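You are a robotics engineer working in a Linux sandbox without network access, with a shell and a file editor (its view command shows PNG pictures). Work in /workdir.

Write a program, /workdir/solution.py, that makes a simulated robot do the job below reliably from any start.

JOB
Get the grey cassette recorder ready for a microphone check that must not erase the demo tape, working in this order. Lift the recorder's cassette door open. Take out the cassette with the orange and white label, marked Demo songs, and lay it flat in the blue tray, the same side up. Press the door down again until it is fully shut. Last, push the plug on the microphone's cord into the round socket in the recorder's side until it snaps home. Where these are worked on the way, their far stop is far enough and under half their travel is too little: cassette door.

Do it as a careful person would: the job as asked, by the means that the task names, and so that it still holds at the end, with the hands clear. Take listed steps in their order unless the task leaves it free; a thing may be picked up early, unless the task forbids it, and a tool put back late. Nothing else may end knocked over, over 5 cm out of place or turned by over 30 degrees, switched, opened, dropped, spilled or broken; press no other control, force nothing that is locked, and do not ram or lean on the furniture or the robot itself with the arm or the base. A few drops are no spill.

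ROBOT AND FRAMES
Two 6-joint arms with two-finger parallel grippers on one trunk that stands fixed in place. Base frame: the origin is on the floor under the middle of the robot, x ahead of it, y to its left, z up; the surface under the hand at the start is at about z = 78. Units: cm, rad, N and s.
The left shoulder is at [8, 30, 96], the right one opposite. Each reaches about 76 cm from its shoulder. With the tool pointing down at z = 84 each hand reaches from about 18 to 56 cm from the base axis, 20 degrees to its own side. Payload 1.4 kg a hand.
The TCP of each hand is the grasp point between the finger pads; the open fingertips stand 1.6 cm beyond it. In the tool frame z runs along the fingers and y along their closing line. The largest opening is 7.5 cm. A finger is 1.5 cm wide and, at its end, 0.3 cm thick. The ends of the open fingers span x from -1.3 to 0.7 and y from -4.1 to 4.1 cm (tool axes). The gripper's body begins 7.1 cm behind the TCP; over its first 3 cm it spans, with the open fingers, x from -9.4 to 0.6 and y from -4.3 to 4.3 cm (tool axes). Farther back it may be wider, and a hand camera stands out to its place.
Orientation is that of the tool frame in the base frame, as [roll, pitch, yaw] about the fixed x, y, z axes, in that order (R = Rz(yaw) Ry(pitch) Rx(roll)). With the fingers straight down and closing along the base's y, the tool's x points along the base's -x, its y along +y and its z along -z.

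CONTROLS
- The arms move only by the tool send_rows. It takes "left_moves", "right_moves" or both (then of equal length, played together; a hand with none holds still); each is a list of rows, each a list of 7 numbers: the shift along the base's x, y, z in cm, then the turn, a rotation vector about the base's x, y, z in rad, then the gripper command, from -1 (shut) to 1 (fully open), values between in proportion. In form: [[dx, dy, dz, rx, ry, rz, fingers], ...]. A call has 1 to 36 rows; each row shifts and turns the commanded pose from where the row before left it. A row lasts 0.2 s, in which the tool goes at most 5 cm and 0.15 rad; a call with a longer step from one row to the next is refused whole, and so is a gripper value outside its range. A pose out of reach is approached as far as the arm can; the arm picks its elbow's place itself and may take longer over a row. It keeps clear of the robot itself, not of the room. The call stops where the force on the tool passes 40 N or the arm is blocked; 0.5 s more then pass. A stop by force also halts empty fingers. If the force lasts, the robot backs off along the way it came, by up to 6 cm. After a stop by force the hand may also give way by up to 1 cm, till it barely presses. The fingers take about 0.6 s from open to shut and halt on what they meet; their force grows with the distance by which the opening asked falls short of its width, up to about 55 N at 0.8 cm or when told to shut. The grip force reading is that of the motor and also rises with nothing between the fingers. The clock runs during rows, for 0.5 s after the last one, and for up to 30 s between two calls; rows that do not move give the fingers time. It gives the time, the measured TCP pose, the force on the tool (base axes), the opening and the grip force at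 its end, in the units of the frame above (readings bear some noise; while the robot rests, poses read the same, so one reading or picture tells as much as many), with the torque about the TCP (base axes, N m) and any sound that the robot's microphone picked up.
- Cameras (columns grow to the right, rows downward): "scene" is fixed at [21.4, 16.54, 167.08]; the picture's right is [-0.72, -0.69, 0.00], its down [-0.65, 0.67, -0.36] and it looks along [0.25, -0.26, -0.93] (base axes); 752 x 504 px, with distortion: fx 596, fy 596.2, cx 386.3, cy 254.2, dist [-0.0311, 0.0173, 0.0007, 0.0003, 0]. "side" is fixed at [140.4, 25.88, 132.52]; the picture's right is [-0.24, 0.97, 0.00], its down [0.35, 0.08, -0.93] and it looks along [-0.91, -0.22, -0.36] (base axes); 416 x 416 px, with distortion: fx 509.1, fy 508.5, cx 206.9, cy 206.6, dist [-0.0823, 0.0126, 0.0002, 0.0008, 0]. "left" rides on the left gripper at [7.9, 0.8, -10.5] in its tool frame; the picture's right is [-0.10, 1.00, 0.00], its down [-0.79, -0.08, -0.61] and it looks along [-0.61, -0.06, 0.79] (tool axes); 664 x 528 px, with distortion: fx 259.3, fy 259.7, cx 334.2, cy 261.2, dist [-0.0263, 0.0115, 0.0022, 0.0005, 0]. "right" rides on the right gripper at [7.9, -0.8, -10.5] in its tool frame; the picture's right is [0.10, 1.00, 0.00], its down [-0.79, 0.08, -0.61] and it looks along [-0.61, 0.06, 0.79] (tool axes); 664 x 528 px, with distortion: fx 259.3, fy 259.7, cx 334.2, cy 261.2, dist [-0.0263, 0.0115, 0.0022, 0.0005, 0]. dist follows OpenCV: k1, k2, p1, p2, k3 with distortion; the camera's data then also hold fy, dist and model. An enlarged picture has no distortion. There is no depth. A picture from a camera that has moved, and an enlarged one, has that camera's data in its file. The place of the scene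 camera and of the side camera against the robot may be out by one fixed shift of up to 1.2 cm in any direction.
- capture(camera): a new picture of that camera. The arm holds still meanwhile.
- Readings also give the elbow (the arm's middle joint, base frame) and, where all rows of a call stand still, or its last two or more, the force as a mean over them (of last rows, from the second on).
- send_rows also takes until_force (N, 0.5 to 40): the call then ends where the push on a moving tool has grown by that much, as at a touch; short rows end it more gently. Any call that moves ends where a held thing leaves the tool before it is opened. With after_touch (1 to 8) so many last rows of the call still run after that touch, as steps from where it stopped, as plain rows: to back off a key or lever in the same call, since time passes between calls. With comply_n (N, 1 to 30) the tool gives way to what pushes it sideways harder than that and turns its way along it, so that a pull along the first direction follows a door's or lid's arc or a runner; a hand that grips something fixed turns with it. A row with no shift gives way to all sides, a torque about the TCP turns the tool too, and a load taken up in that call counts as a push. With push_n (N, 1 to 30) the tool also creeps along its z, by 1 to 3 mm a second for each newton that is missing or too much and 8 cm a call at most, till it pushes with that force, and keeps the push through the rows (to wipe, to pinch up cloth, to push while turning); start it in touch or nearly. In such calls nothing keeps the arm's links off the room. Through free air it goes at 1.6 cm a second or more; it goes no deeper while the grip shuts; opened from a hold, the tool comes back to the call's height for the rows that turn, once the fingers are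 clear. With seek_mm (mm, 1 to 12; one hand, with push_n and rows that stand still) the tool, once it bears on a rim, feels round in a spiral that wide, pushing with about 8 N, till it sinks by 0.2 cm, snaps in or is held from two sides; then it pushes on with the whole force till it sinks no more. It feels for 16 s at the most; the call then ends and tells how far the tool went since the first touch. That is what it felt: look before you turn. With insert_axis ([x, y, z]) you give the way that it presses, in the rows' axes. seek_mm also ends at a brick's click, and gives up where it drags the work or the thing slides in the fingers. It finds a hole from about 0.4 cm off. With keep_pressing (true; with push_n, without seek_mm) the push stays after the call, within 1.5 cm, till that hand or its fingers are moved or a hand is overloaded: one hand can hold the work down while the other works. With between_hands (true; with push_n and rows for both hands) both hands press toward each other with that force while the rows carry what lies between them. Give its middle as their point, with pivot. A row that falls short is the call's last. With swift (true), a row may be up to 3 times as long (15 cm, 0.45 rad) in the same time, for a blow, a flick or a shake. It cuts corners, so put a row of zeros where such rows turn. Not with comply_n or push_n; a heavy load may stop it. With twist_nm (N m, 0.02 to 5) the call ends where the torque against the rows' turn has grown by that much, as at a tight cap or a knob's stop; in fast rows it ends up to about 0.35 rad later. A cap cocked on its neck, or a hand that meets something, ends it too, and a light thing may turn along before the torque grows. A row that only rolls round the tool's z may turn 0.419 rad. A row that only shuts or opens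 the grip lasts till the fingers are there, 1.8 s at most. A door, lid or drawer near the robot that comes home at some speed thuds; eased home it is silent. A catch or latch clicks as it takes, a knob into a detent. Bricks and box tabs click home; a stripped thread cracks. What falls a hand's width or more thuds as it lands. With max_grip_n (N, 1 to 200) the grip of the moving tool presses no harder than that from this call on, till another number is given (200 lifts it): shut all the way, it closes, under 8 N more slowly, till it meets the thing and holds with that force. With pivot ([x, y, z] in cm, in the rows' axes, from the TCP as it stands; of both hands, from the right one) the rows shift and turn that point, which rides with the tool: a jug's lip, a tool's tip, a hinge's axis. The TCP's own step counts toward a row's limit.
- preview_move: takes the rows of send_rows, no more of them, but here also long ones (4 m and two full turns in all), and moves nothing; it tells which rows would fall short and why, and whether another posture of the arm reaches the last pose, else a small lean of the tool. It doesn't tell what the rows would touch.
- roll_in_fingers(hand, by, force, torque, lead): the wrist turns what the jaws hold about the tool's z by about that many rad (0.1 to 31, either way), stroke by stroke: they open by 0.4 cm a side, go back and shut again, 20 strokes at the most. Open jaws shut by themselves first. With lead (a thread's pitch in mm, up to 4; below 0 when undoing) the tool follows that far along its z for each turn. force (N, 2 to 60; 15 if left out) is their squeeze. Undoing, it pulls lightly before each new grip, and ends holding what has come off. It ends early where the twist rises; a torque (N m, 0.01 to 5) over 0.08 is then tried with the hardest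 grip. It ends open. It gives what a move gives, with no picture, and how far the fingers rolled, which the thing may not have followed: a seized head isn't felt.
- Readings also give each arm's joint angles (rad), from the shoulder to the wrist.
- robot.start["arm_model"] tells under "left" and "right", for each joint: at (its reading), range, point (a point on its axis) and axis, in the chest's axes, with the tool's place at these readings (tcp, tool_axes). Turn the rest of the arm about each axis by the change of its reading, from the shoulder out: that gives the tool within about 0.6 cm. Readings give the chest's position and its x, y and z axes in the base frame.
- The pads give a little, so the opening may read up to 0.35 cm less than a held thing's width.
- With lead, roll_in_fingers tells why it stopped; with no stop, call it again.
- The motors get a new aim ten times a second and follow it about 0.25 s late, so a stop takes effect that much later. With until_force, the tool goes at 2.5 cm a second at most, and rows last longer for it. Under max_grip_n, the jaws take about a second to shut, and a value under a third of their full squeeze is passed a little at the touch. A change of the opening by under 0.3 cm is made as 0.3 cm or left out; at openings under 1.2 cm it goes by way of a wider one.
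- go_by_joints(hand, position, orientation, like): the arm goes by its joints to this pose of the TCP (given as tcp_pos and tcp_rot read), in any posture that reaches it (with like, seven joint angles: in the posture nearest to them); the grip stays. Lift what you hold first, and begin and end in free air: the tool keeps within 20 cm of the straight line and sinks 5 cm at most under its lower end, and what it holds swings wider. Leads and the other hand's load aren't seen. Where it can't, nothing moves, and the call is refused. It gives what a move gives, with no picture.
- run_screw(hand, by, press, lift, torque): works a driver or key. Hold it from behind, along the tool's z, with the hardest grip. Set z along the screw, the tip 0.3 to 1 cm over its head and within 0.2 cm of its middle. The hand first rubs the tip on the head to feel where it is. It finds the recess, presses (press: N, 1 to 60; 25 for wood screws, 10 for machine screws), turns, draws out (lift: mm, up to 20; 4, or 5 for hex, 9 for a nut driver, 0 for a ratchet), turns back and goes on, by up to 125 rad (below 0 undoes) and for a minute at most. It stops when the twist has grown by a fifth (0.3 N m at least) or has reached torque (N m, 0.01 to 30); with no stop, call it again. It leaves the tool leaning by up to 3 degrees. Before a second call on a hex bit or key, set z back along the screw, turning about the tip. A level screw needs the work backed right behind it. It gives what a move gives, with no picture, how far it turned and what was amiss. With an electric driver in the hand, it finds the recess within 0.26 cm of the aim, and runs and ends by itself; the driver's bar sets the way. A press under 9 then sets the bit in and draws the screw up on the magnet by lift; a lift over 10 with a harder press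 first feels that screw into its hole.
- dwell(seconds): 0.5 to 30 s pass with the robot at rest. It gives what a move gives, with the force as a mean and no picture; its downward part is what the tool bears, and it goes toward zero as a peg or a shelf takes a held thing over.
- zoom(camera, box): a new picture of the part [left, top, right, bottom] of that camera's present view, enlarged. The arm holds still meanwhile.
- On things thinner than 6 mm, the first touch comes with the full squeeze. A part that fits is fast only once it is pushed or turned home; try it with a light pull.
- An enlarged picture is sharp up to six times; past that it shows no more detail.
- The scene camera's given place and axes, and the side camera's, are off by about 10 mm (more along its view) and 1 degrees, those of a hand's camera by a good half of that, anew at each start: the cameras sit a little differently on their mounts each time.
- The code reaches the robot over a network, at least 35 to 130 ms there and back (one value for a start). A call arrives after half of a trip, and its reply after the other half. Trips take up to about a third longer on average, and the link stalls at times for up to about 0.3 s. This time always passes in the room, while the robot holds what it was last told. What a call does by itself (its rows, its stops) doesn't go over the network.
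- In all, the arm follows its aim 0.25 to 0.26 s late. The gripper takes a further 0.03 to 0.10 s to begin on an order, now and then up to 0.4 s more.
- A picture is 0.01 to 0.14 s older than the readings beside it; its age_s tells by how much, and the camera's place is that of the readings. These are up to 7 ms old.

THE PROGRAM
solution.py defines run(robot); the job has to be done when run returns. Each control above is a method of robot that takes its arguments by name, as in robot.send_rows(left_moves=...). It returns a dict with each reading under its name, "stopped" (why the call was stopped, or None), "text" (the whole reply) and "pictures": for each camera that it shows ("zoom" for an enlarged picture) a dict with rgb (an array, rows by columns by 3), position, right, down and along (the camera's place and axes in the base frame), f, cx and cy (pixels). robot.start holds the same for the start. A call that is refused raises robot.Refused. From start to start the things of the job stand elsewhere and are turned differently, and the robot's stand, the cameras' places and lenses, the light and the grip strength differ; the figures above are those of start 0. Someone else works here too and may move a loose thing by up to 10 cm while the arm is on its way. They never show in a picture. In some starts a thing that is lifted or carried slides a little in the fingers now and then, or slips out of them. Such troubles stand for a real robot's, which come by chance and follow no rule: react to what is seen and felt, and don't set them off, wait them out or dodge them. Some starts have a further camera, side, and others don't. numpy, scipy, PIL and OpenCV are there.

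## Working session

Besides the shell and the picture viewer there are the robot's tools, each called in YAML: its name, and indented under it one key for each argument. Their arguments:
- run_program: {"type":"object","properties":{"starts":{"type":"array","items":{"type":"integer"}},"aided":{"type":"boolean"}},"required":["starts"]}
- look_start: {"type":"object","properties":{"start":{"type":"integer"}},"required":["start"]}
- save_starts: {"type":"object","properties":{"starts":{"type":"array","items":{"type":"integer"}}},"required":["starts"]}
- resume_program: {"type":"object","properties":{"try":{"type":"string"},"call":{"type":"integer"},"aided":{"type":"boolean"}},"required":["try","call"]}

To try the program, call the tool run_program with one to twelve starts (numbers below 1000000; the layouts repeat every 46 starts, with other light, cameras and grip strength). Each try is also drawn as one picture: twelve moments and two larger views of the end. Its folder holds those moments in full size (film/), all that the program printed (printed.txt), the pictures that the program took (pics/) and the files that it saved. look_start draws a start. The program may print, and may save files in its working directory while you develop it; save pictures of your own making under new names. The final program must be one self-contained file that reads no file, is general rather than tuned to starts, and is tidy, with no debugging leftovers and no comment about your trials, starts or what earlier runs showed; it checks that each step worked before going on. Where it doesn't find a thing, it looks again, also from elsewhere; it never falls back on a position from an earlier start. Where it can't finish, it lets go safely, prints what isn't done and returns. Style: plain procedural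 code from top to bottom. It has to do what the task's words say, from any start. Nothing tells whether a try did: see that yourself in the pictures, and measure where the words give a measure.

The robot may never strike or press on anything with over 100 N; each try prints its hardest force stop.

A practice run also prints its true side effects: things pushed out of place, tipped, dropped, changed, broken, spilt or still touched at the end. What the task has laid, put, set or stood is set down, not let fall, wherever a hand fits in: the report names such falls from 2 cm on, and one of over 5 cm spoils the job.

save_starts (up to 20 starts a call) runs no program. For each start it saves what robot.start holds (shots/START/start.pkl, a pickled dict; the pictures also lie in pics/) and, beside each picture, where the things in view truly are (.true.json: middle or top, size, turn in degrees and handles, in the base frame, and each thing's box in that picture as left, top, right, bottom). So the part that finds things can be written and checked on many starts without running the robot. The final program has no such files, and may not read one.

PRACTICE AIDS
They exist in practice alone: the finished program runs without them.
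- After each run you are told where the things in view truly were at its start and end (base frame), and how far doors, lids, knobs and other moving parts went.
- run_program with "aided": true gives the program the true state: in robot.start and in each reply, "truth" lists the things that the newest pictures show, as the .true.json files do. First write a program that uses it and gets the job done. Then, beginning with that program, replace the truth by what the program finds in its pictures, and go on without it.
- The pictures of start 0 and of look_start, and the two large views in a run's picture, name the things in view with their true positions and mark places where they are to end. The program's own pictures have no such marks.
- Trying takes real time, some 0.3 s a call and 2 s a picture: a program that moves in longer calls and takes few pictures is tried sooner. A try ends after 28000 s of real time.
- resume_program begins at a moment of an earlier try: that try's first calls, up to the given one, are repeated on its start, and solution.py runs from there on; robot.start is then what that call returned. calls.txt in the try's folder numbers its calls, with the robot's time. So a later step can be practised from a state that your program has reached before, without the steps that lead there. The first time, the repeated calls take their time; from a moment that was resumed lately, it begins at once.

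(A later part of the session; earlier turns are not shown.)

View /workdir/v/ends_079.png

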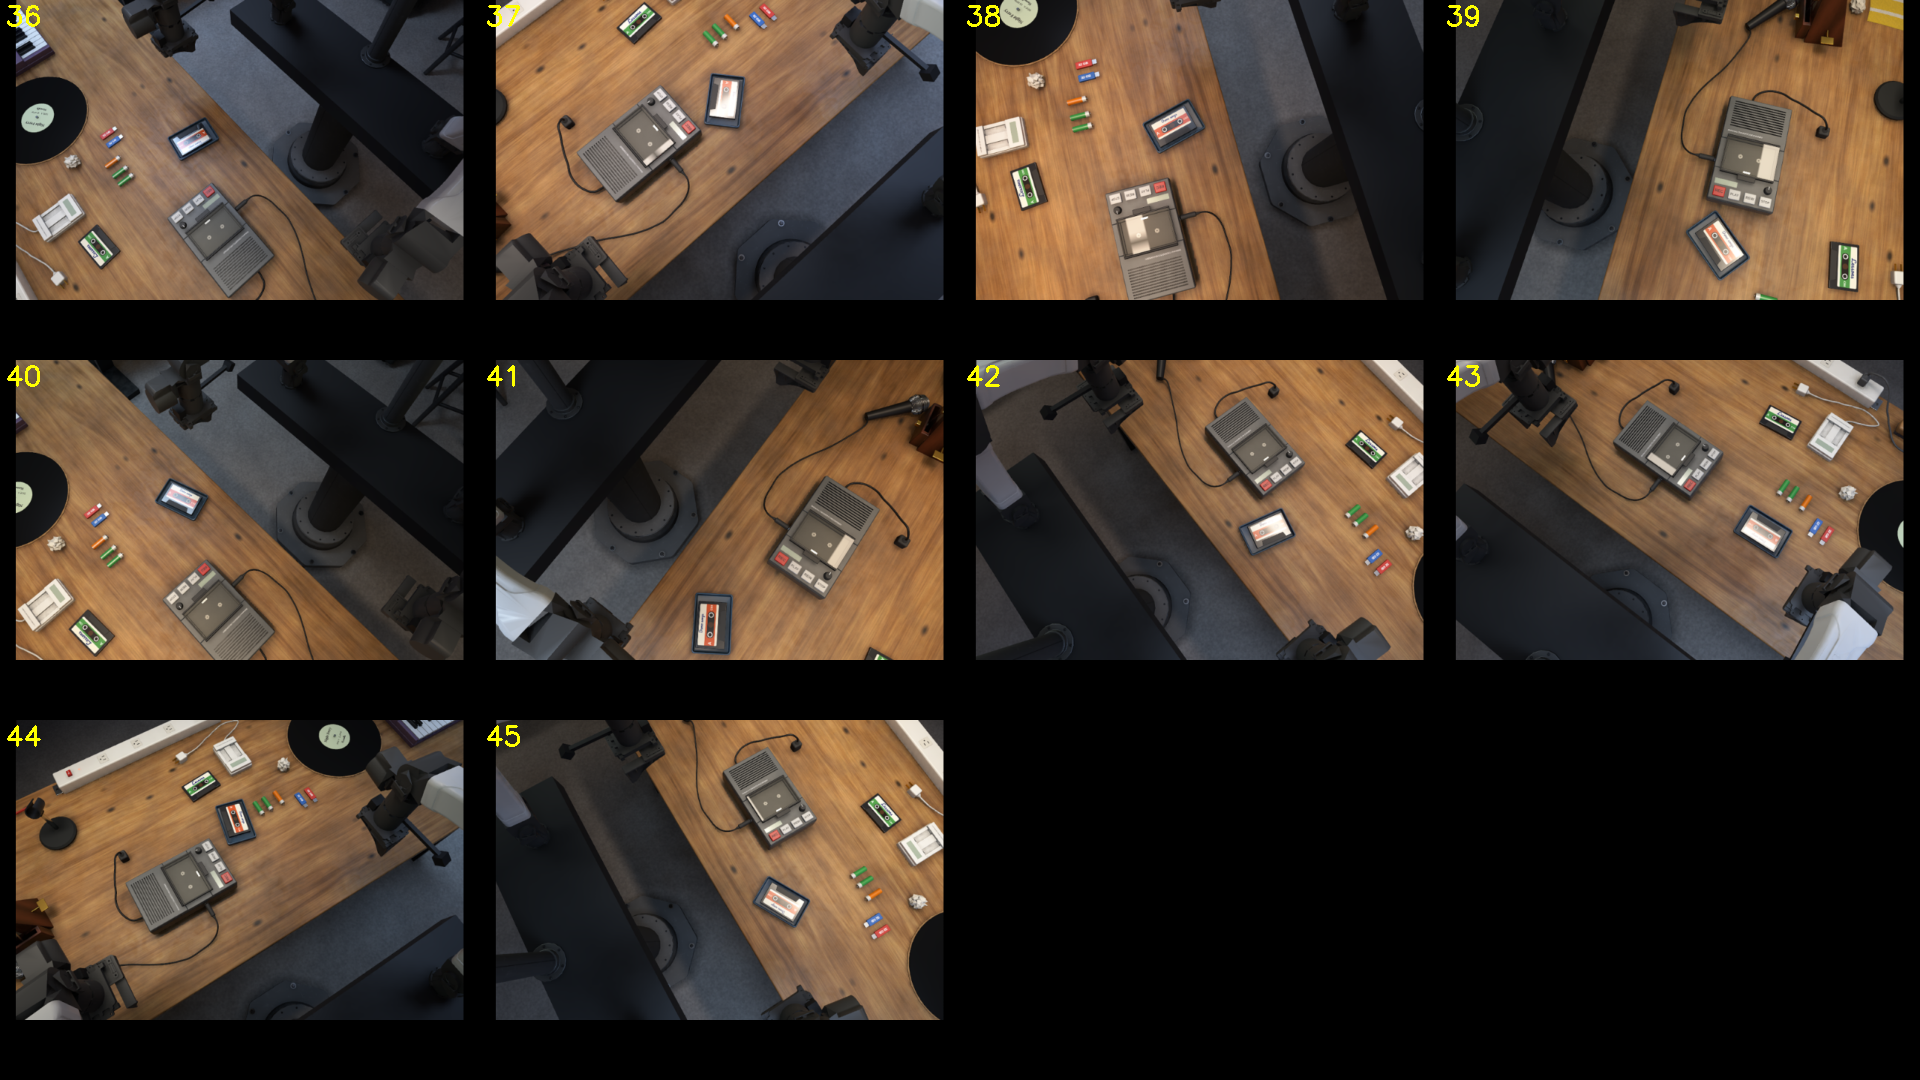

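```bash
cd /workdir && python3 - <<'E'
import glob, cv2, numpy as np
rows=[]
for d,box in (('runs/080_start41',(400,0,640,200)),('runs/079_start39',(330,0,570,200))):
    fs=sorted(glob.glob(d+'/film/*'))
    r=[]
    for f in (fs[0],fs[-3],fs[-1]):
        im=cv2.imread(f)[box[1]:box[3],box[0]:box[2]]
        im=cv2.resize(im,None,fx=2.2,fy=2.2,interpolation=cv2.INTER_CUBIC)
        cv2.putText(im,d[-2:]+' '+f.split('_')[-1],(5,25),0,0.8,(0,255,255),2)
        r.append(im)
    rows.append(np.hstack(r))
cv2.imwrite('v/mic_079.png',np.vstack(rows))
E
for d in runs/079_start* runs/080_start*; do echo "$d: $(awk '$4!="send_rows"{printf "%s", substr($4,1,1)} $4=="send_rows"{n++} END{print " rows="n}' $d/calls.txt)"; done
```

```text
runs/079_start36: czczczccczcczcccczcccczczczcczcczzccczczczczccczcz rows=278
runs/079_start37: czczczcccczcczcccczcccczczczcczcczzccczczczczccczcz rows=260
runs/079_start38: czczczcccczcczczczcczcccczcccczczczcczcczzccczczczczccczcz rows=306
runs/079_start39: czczczcccczcczcccczcccczczczcczcczzccczczczczccczcz rows=268
runs/079_start40: czczczccczcczcccczcccczczczcczczczcczcczzccczczczczccczcz rows=296
runs/080_start41: czczczccczcczcccczcccczczczcczcczzccczczczczccczcz rows=278
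runs/080_start42: czczczccczcczcccczcccczczczcczcczzccczczczczccczcz rows=287
runs/080_start43: czczczccczcczcccczcccczczczcczcczzccczczczczccczcz rows=267
runs/080_start44: czczczccczcczcccczcccczczczcczcczzccczczczczccczcz rows=261
runs/080_start45: czczczccczcczcccczcccczczczcczcczzccczczczczccczcz rows=293
```

View /workdir/v/mic_079.png

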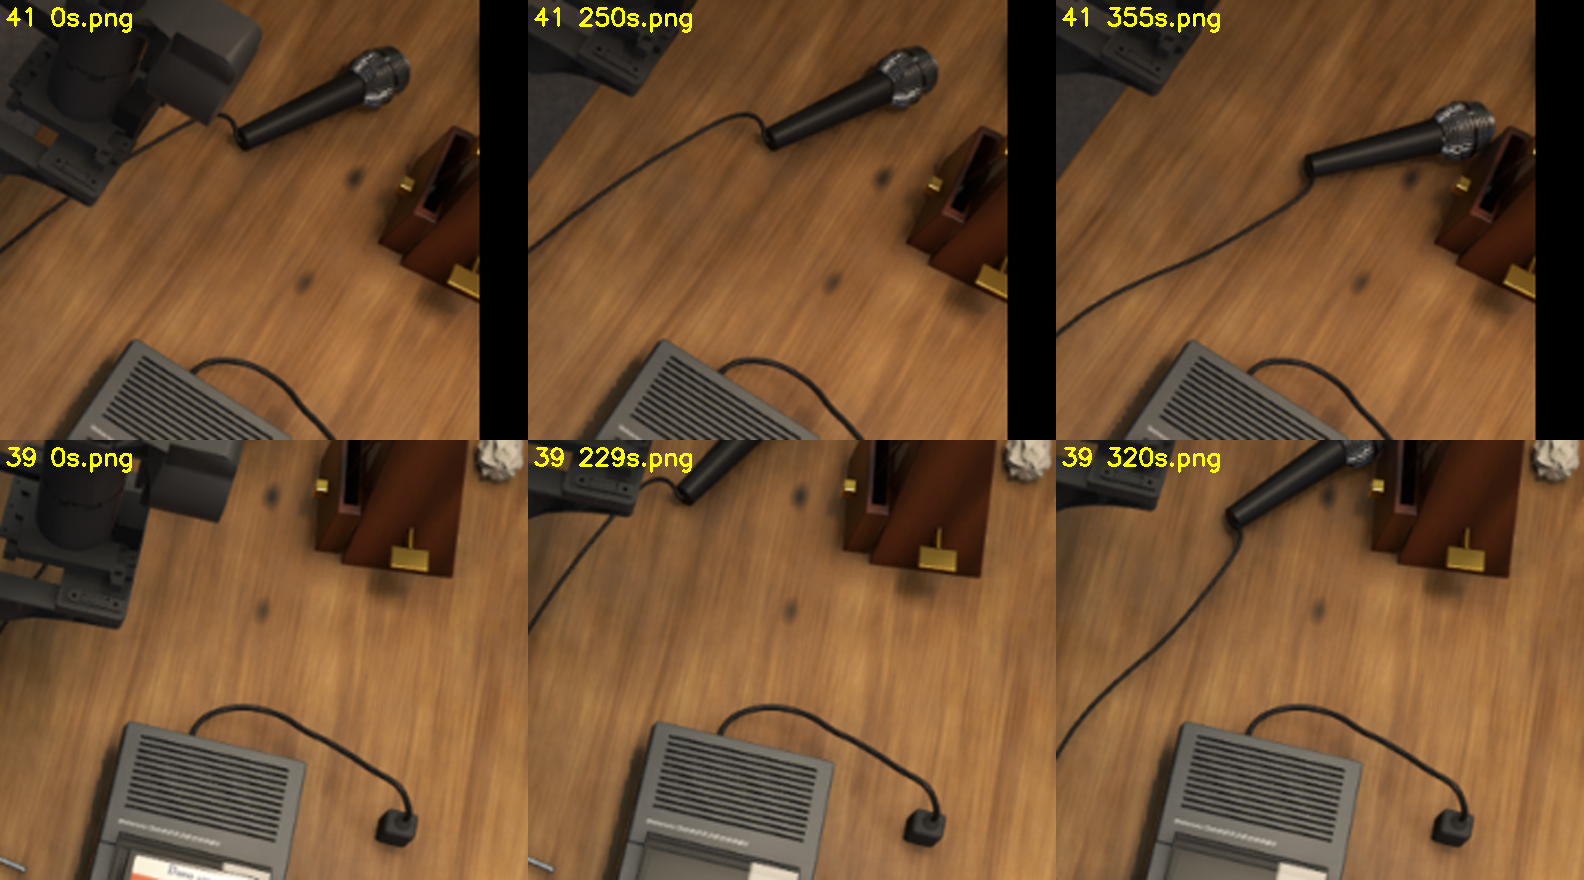

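```bash
cd /workdir && grep -v send_rows runs/079_start40/calls.txt | tr '\n' ';' ; echo; grep -n "^def " solution.py | tr '\n' ' '; sed -n "$(grep -n '^def stow_cassette' solution.py | cut -d: -f1),+60p" solution.py
```

```text
2 0.8 s capture;3 0.9 s zoom;5 2.2 s capture;6 2.3 s zoom;7 2.9 s capture;8 5.5 s zoom;11 10.0 s capture;15 17.0 s capture;17 20.9 s capture;18 23.1 s zoom;19 23.5 s capture;21 27.4 s capture;22 28.9 s zoom;25 31.7 s capture;42 47.9 s capture;44 49.5 s capture;76 76.7 s capture;77 80.2 s zoom;81 88.8 s capture;83 91.0 s capture;150 148.4 s capture;153 153.8 s capture;154 154.1 s zoom;155 154.4 s capture;156 154.8 s zoom;159 159.2 s capture;160 160.3 s zoom;162 161.8 s capture;167 169.0 s capture;168 172.3 s zoom;169 173.2 s capture;170 174.8 s zoom;173 179.1 s capture;174 180.3 s zoom;176 181.9 s capture;192 198.3 s capture;193 198.9 s zoom;195 200.2 s capture;219 221.1 s capture;220 224.0 s zoom;221 224.6 s zoom;226 231.9 s capture;247 251.7 s capture;249 256.2 s capture;250 256.3 s zoom;251 256.6 s capture;252 257.1 s zoom;255 261.1 s capture;256 262.3 s zoom;259 264.5 s capture;260 264.5 s zoom;277 283.3 s capture;306 306.7 s capture;310 310.7 s capture;311 310.8 s zoom;350 352.0 s capture;351 353.1 s zoom;
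85:def frame(position=(0, 0, 0), rotvec=(0, 0, 0)): 93:def apply(pose, points): 97:def yaw_of(pose): 101:def wrap(angle, period=2 * np.pi): 105:def over(name, points, half): 110:def varied(pose, pivot, twists): 120:def make_view(picture): 138:def project(view, points): 143:def on_level(view, pixels, z): 150:def sample(image, pixels): 155:def outline(view, parts, pose, spacing=5.0): 200:def rod_outline(view, rods, pose): 226:def plug_outline(view, pose): 233:def pin_outline(view, pose): 238:def socket_outline(*_): 248:def finger_outline(width): 259:def edge_pixels(view, edges, poses): 270:def rate_poses(view, edges, poses, blur): 285:def match_edges(view, edges, pose, reach): 310:def outline_slopes(view, edges, pose, pivot, twist): 317:def refine(view, shape, pose, pivot, slack, twist, reaches=(6, 4, 3, 2, 2, 2)): 341:def distinct(points, spacing, count): 350:def fit(view, model, pose, pivot, slack, search=3000): 381:def trusted(support, change, spread, least=0.33): 386:def blobs(view, mask, z, smallest, largest): 394:def best_fit(view, model, spots, anchor, spread): 406:def colours(view): 412:def find_recorder(view): 418:def door_pose(angle): 423:def door_is_shut(): 427:def find_door_angle(views): 439:def surface_height(spots): 446:def find_cassette(view): 466:def find_tray(view): 476:def find_plug(view): 510:def tool_pose(spot, heading, tilt, roll=0.0, point=TIP): 516:def raised(pose, height): 520:def inward(hand, pose): 526:def above(hand, pose, height): 536:def leeway(hand, pose): 551:def reach_margin(hand, pose): 555:def margin(hand, pose): 566:def read_pose(hand): 570:def corrected(hand, pose): 577:def hand_pose(hand): 581:def correct_hand(hand, view, change): 588:def gap(start, end): 593:def lead(hand): 598:def play(robot, hand, steps, **options): 617:def shift(robot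, hand, way, pace=3.0): 624:def move(robot, hand, target, within=0.8, pace=3.0): 643:def snapped(): 649:def creep(robot, hand, target, way, push, force=30.0, aside=None): 669:def ease_off(robot, hand): 676:def glide(robot, hand, target, way, push=2.0): 684:def travel(robot, hand, target, height=13.0, within=0.8): 696:def go_home(robot, hands=tuple(SHOULDERS)): 704:def reach_out(robot, hand, target, width): 711:def set_grip(robot, hand, width, force=200): 716:def rise(robot, hand, height): 725:def hide(view, corners): 733:def hide_hand(view): 742:def take_view(robot, camera): 753:def enlarged(robot, view, spot, radius): 766:def calibrate_camera(robot, hand): 781:def levelled(pose, z): 785:def recorder_model(): 789:def look_out(robot, hand, offset): 798:def lookouts(robot): 807:def survey_recorder(robot): 823:def look(robot, hand, doubt=1.0): 836:def place_hand(robot, hand): 845:def recognise(robot, view, name): 866:def seek(robot, name): 871:def locate(robot, name): 876:def sight(robot, hand, name): 885:def home_in(robot, hand, name, view=None): 897:def free_spots(view): 912:def holds(hand, cassette, back, leans=(0.0,), skews=(0.0,)): 927:def squared(grip): 933:def release_hold(options, tilt): 940:def plan_pick(source, target): 953:def holding(hand, name): 957:def hover_pose(hand, pose): 962:def pick_cassette(robot, hand, grip): 981:def check_hold(view, hand, grip): 991:def landing(hand, grip, target): 998:def set_down(robot, hand, pose, within=np.inf): 1010:def in_tray(): 1015:def deliver(robot, hand, grip, target, height, to_tray): 1047:def carry_cassette(robot, target, to_tray): 1071:def crosses_recorder(source, target): 1076:def drag_cassette(robot): 1101:def lies_in_well(): 1106:def lies_on_recorder(): 1110:def lies_in_tray(): 1116:def parking_place(robot): 1128:def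 clear_door(robot): 1137:def stow_cassette(robot): 1149:def lever_pose(angle, spot, width): 1156:def measure_door(robot, hand): 1164:def lift_tab(robot): 1183:def open_door(robot): 1204:def shut_door(robot): 1229:def socket_pose(grip, depth): 1234:def pick_plug(robot, grip): 1256:def hold_recorder(robot): 1275:def aim_pin(robot, grip): 1290:def seat_plug(robot, grip): 1310:def push_plug_home(robot, grip, push): 1322:def insert_plug(robot, grip): 1340:def plug_in(robot): 1363:def is_plugged_in(robot): 1375:def take_bearings(robot): 1384:def let_go(robot): 1392:def run(robot): def stow_cassette(robot):
    """Bring the cassette to the tray. Tells whether it is seen lying in it."""
    locate(robot, "tray")
    locate(robot, "cassette")
    if not lies_in_tray():
        direct = plan_pick(things["cassette"], in_tray())[0] is not None    # else it goes by way of the desk
        carry_cassette(robot, in_tray() if direct else parking_place(robot), to_tray=direct)
    return "cassette" in things and "tray" in things and lies_in_tray()


# ---------------------------------------------------------------- the door

def lever_pose(angle, spot, width):
    """The right hand, rolled so that its lower finger lies flat, with that finger's corner at a spot of the door."""
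    tilt = np.interp(angle, radians([8, 45]), radians([56, 75]))
    return tool_pose(apply(door_pose(angle), spot), yaw_of(things["recorder"]) + radians(26), tilt, radians(70),
                     np.add(TIP, (0, -width / 2, 0)))


def measure_door(robot, hand):
    """Take the door's angle from the hand's camera and, with the hand away, from above."""
    views = [look(robot, hand, 0.6)]
    go_home(robot)
    views.append(enlarged(robot, take_view(robot, "scene"), apply(things["recorder"], (0, -2, 8)), 12))
    things["door"] = find_door_angle(views)


def lift_tab(robot):
    """Slip a fingertip under the door's tab from the side, and lift the door ajar. Tells whether it got there."""
    beside, under = lever_pose(0, (-3.2, -6.8, 5.0), 3.0), lever_pose(0, (-1.3, -6.55, 5.1), 3.0)
    move(robot, "right", raised(beside, 1.9), 0.3)
    look(robot, "right", 0.3)
    move(robot, "right", raised(beside, 1.6), 0.3)
    level = glide(robot, "right", beside, DOWN, push=1.3)      # the fingertip finds the recorder's top by touch
    if level > 0.6 or glide(robot, "right", raised(under, level), things["recorder"][:3, 0], push=1.5) > 1.2:
        move(robot, "right", raised(beside, 0.6), 0.5)
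        rise(robot, "right", 5)
        return False
    creep(robot, "right", lever_pose(radians(7), (-1.2, -6.5, 5.55), 3.0), UP, push=5.0)     # until the catch gives
    for angle in radians([17, 25, 35]):
        move(robot, "right", lever_pose(angle, (-1.0, -6.55, 5.55), 3.0), 0.35, pace=1.0)
    move(robot, "right", lever_pose(radians(30), (-2.5, -9.0, 5.5), 3.0), pace=1.0)
    things["door"] = radians(35)
    return True


def open_door(robot):
    """Lift the door by its tab; then reach under it with shut fingers and swing it up to its stop."""
    sweep = [(20, -8.5), (20, -4.6), (35, -4.6), (50, -4.0), (65, -3.5), (78, -3.5), (90, -3.5), (99, -3.5)]
    sweep = [lever_pose(radians(angle), (-3.0, y, 5.55), 0.3) for angle, y in sweep]
    reach_out(robot, "right", above("right", lever_pose(0, (-3.0, -6.85, 5.38), 3.0), 6), 3.0)
    if not place_hand(robot, "right"):
        return False
    if min(reach_margin("right", pose) for pose in sweep) < -0.5:
        raise Unfinished("the door is out of reach")
    if things["door"] > radians(32) or lift_tab(robot):
        set_grip(robot, "right", 0.3)
        for pose in sweep:
            if not move(robot, "right", pose, 0.5, pace=1.0) and now["stopped"]:
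                break
        things["door"] = radians(99)
```

View /workdir/runs/079_start40/film.png

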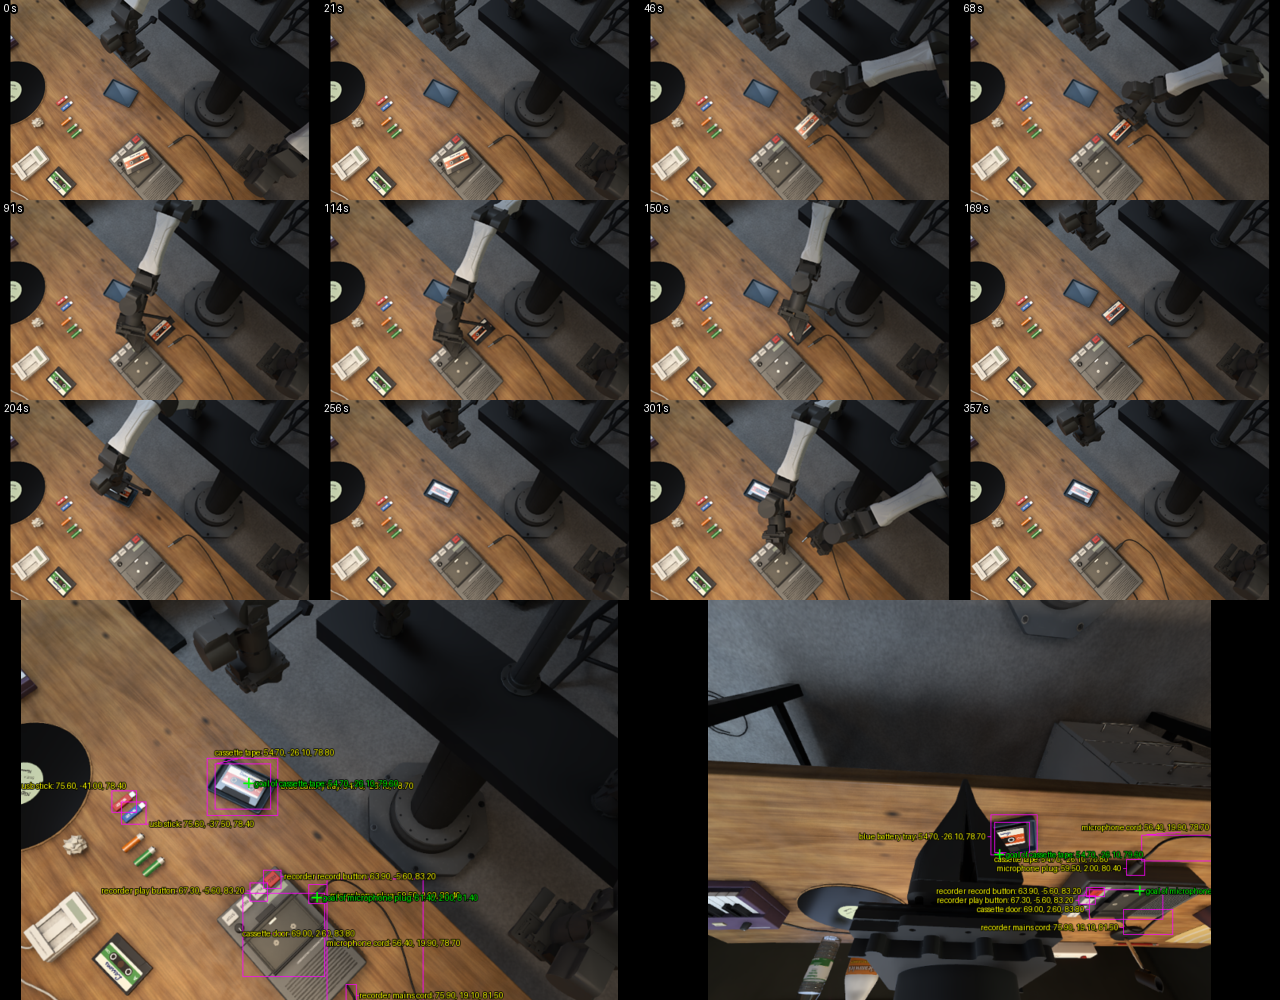

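```bash
cd /workdir && ls runs/079_start40/pics | grep png | sed -n 20,40p | tr '\n' ' '; sed -n 150,168p runs/079_start40/calls.txt | tr '\n' ';'; python3 - <<'E'
import glob, cv2, numpy as np
ims=[]
for n in (153,155,159,162,167,173):
    f=glob.glob('runs/079_start40/pics/%03d_*.png'%n)[0]
    im=cv2.resize(cv2.imread(f),(600,440))
    cv2.putText(im,f.split('/')[-1],(5,25),0,0.8,(0,255,255),2)
    ims.append(im)
cv2.imwrite('v/s40.png',np.vstack([np.hstack(ims[:3]),np.hstack(ims[3:])]))
E
```

```text
050_left.png 087_left.png 088_zoom.png 094_right.png 097_right.png 172_right.png 176_scene.png 177_zoom.png 178_scene.png 179_zoom.png 182_right.png 183_zoom.png 185_right.png 191_scene.png 192_zoom.png 193_scene.png 194_zoom.png 197_right.png 198_zoom.png 200_right.png 218_right.png 150 148.4 s capture;151 150.2 s send_rows;152 153.8 s send_rows;153 153.8 s capture;154 154.1 s zoom;155 154.4 s capture;156 154.8 s zoom;157 158.2 s send_rows;158 159.2 s send_rows;159 159.2 s capture;160 160.3 s zoom;161 161.8 s send_rows;162 161.8 s capture;163 163.9 s send_rows;164 165.0 s send_rows;165 166.0 s send_rows;166 168.9 s send_rows;167 169.0 s capture;168 172.3 s zoom;Traceback (most recent call last):
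  File "<stdin>", line 4, in <module>
IndexError: list index out of range
```

View /workdir/v/s40.png

```text
The path /workdir/v/s40.png does not exist. Please provide a valid path.
```

```bash
cd /workdir && python3 - <<'E'
import glob, cv2, numpy as np
ims=[]
for n in (176,178,182,185,191,197):
    f=glob.glob('runs/079_start40/pics/%03d_*.png'%n)[0]
    im=cv2.resize(cv2.imread(f),(600,440))
    cv2.putText(im,f.split('/')[-1],(5,25),0,0.8,(0,255,255),2)
    ims.append(im)
cv2.imwrite('v/s40.png',np.vstack([np.hstack(ims[:3]),np.hstack(ims[3:])]))
E
```

```text
(no output)
```

View /workdir/v/s40.png

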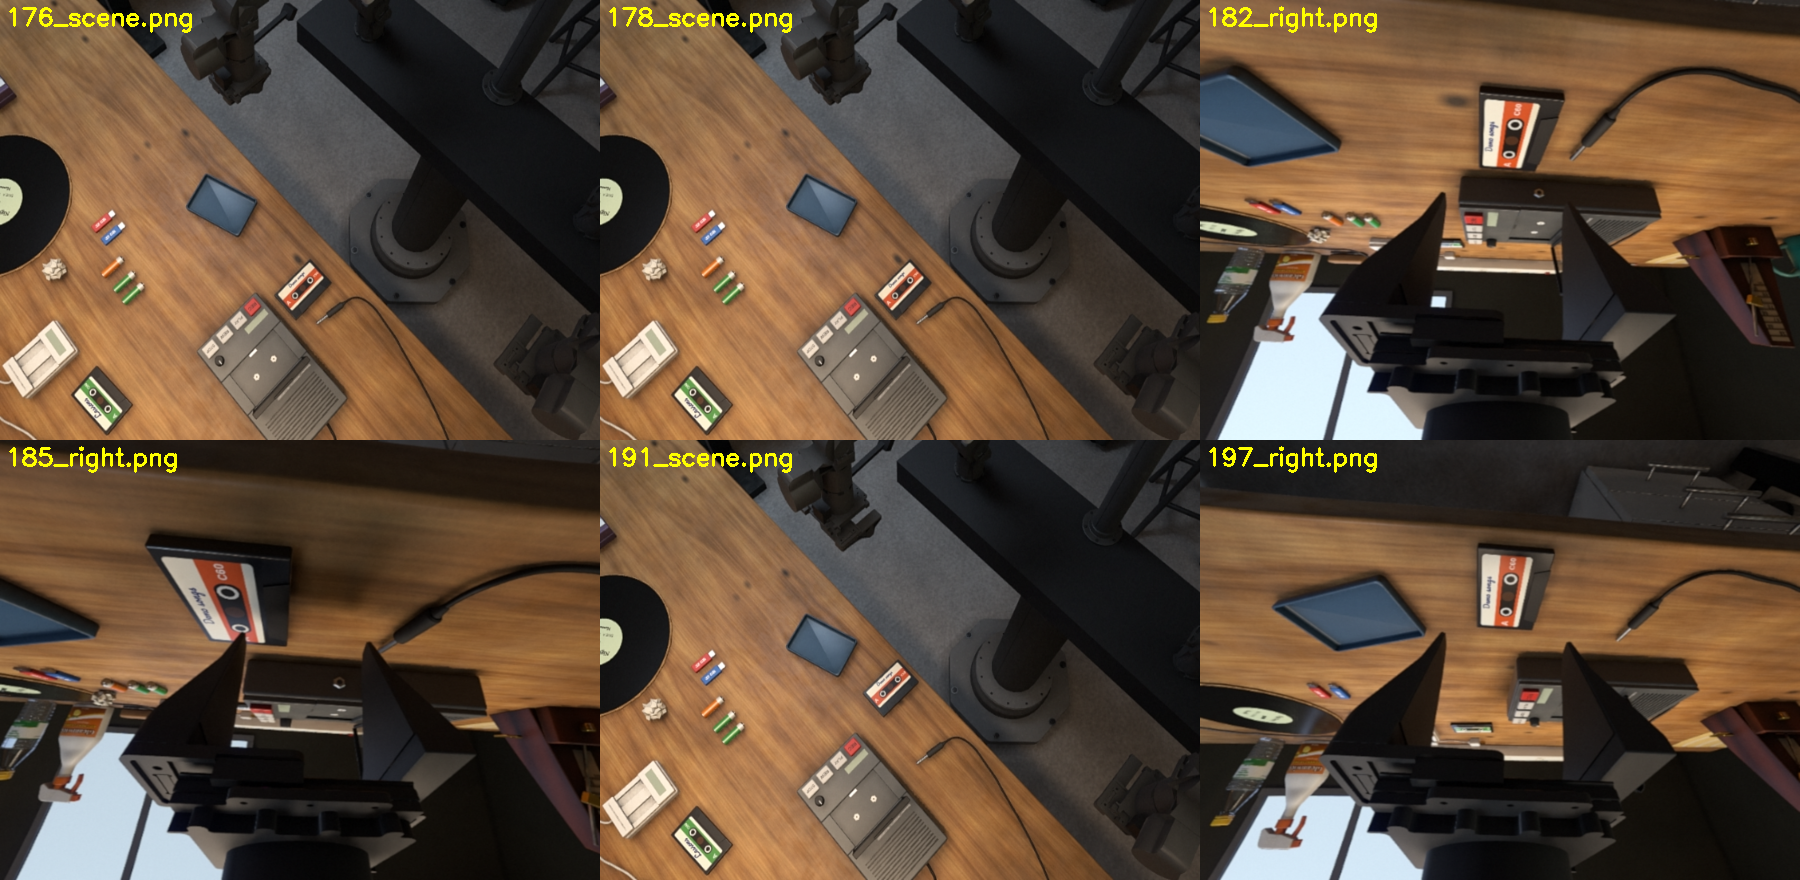

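```bash
cd /workdir && python3 - <<'E'
import glob, cv2, numpy as np, os
rows=[]
for d in sorted(glob.glob('runs/079_start*'))+sorted(glob.glob('runs/080_start*')):
    calls=[l.split() for l in open(d+'/calls.txt')]
    # picture number: moving calls may show no picture, so match by order of captures
    pics=sorted(glob.glob(d+'/pics/*.png'))
    pics=[p for p in pics if not os.path.basename(p).startswith('000')]
    seq=[c for c in calls if c[3]!='send_rows']
    assert len(seq)==len(pics),(len(seq),len(pics))
    hand=[(int(c[0]),p) for c,p in zip(seq,pics) if p.endswith(('left.png','right.png'))]
    # held views: pairs of hand pictures 2-3 calls apart that follow a long run of moves
    out=[]
    for i in range(1,len(hand)-1):
        if 8<hand[i][0]-hand[i-1][0]<26 and hand[i+1][0]-hand[i][0]<=4: out.append(hand[i+1][1])
    print(d,[os.path.basename(o) for o in out])
    r=[]
    for f in out[:4]:
        im=cv2.resize(cv2.imread(f)[0:400,120:560],(240,218))
        cv2.putText(im,d[-2:]+' '+os.path.basename(f)[:3],(5,20),0,0.6,(0,255,255),2)
        r.append(im)
    r+=[np.zeros((218,240,3),np.uint8)]*(4-len(r))
    rows.append(np.hstack(r))
cv2.imwrite('v/held.png',np.hstack([np.vstack(rows[:5]),np.vstack(rows[5:])]))
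E
```

```text
runs/079_start36 ['055_right.png', '178_right.png', '203_right.png']
runs/079_start37 ['052_left.png', '169_right.png', '191_right.png']
runs/079_start38 ['097_right.png', '238_right.png']
runs/079_start39 ['053_left.png', '174_right.png', '195_right.png']
runs/079_start40 ['050_left.png', '185_right.png', '200_right.png', '221_right.png']
runs/080_start41 ['054_left.png', '179_right.png', '201_right.png', '270_left.png']
runs/080_start42 ['052_left.png', '179_right.png', '202_right.png']
runs/080_start43 ['049_left.png', '171_right.png', '194_right.png']
runs/080_start44 ['049_right.png', '174_right.png', '196_right.png']
runs/080_start45 ['033_left.png', '054_left.png', '188_right.png', '208_right.png']
```

View /workdir/v/held.png

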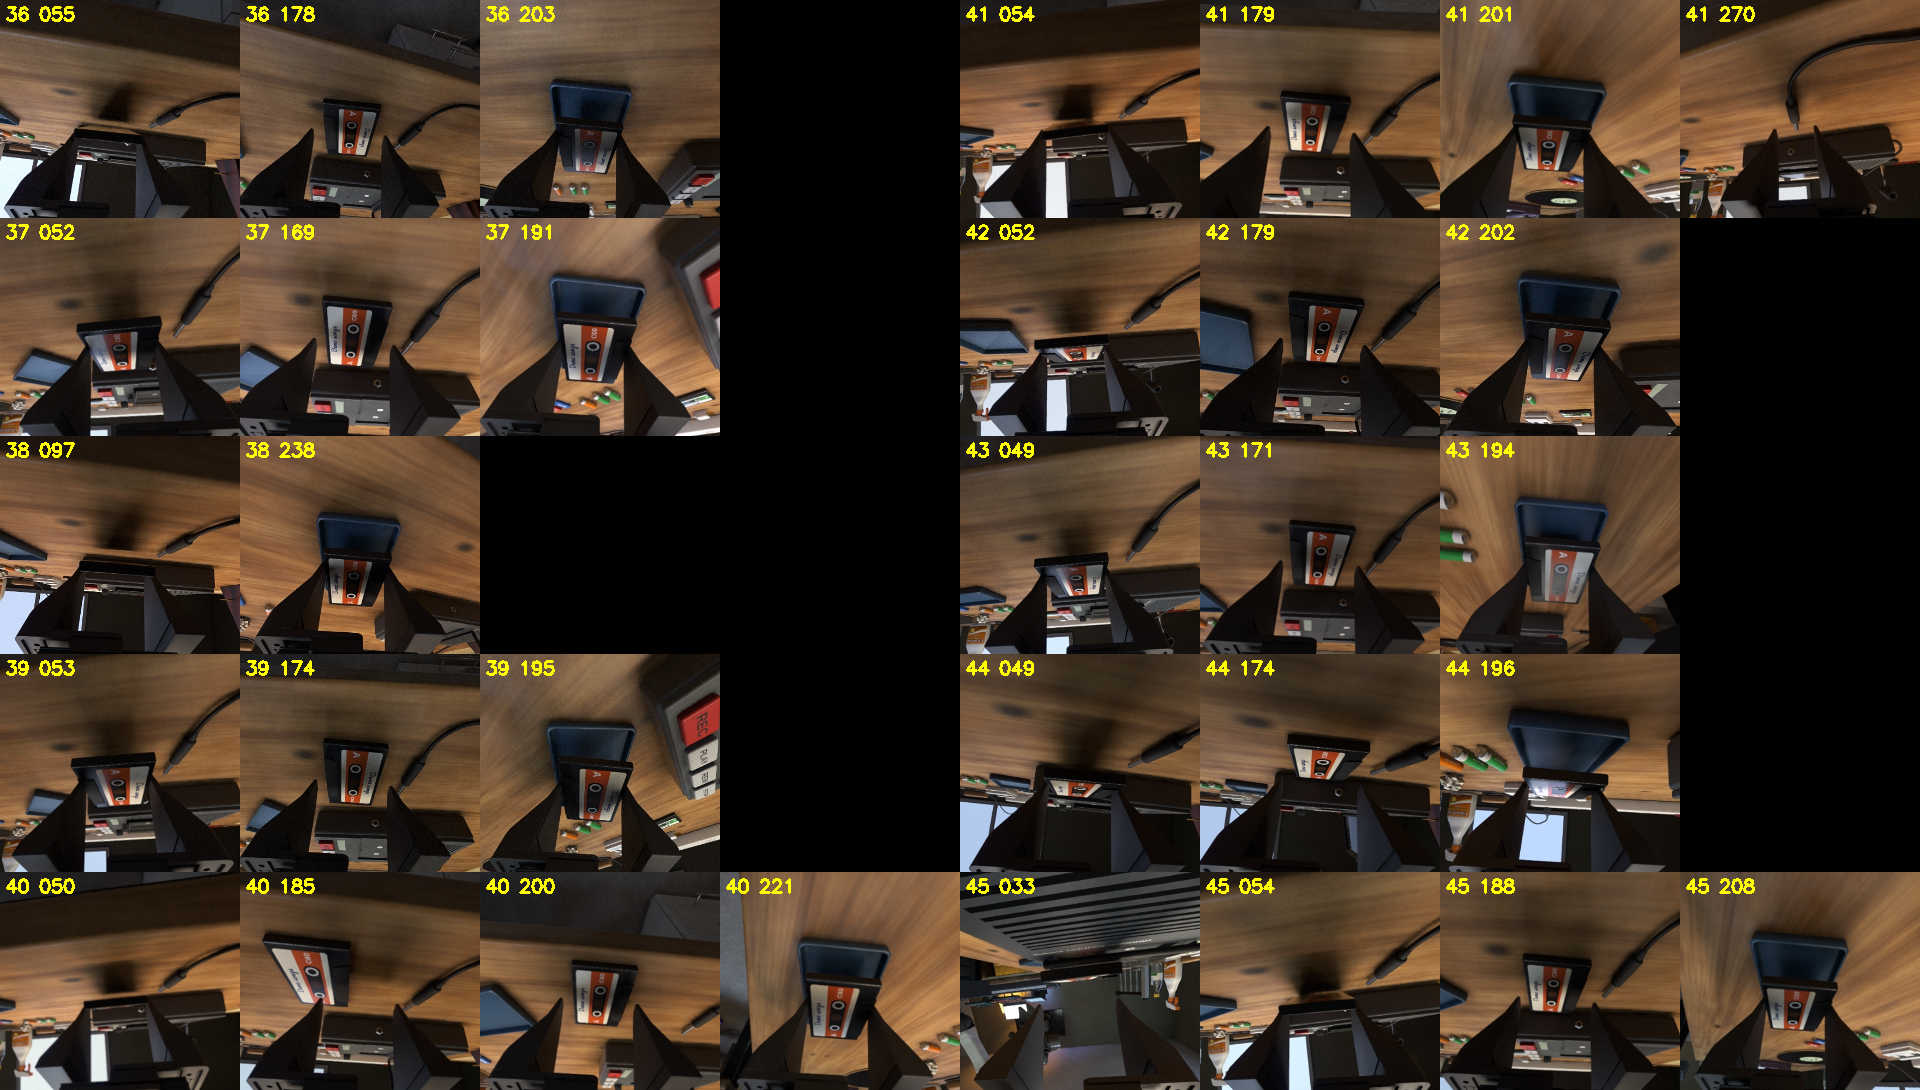

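```bash
cd /workdir && cmp solution.py runs/080_start45/solution.py && cmp solution.py runs/079_start36/solution.py && echo same && grep -nE "open\(|pickle|truth|imwrite|\.save\(" solution.py; grep -n "^import\|^from\|print(" solution.py
```

```text
same
8:from itertools import product
10:import cv2
11:import numpy as np
12:from numpy import radians
13:from numpy.linalg import inv, norm
14:from scipy.ndimage import gaussian_filter1d
15:from scipy.spatial.transform import Rotation
1420:        print(f"Stopped: {trouble}. Not done: " + ", ".join(name for *_, name in steps) + ".")
```

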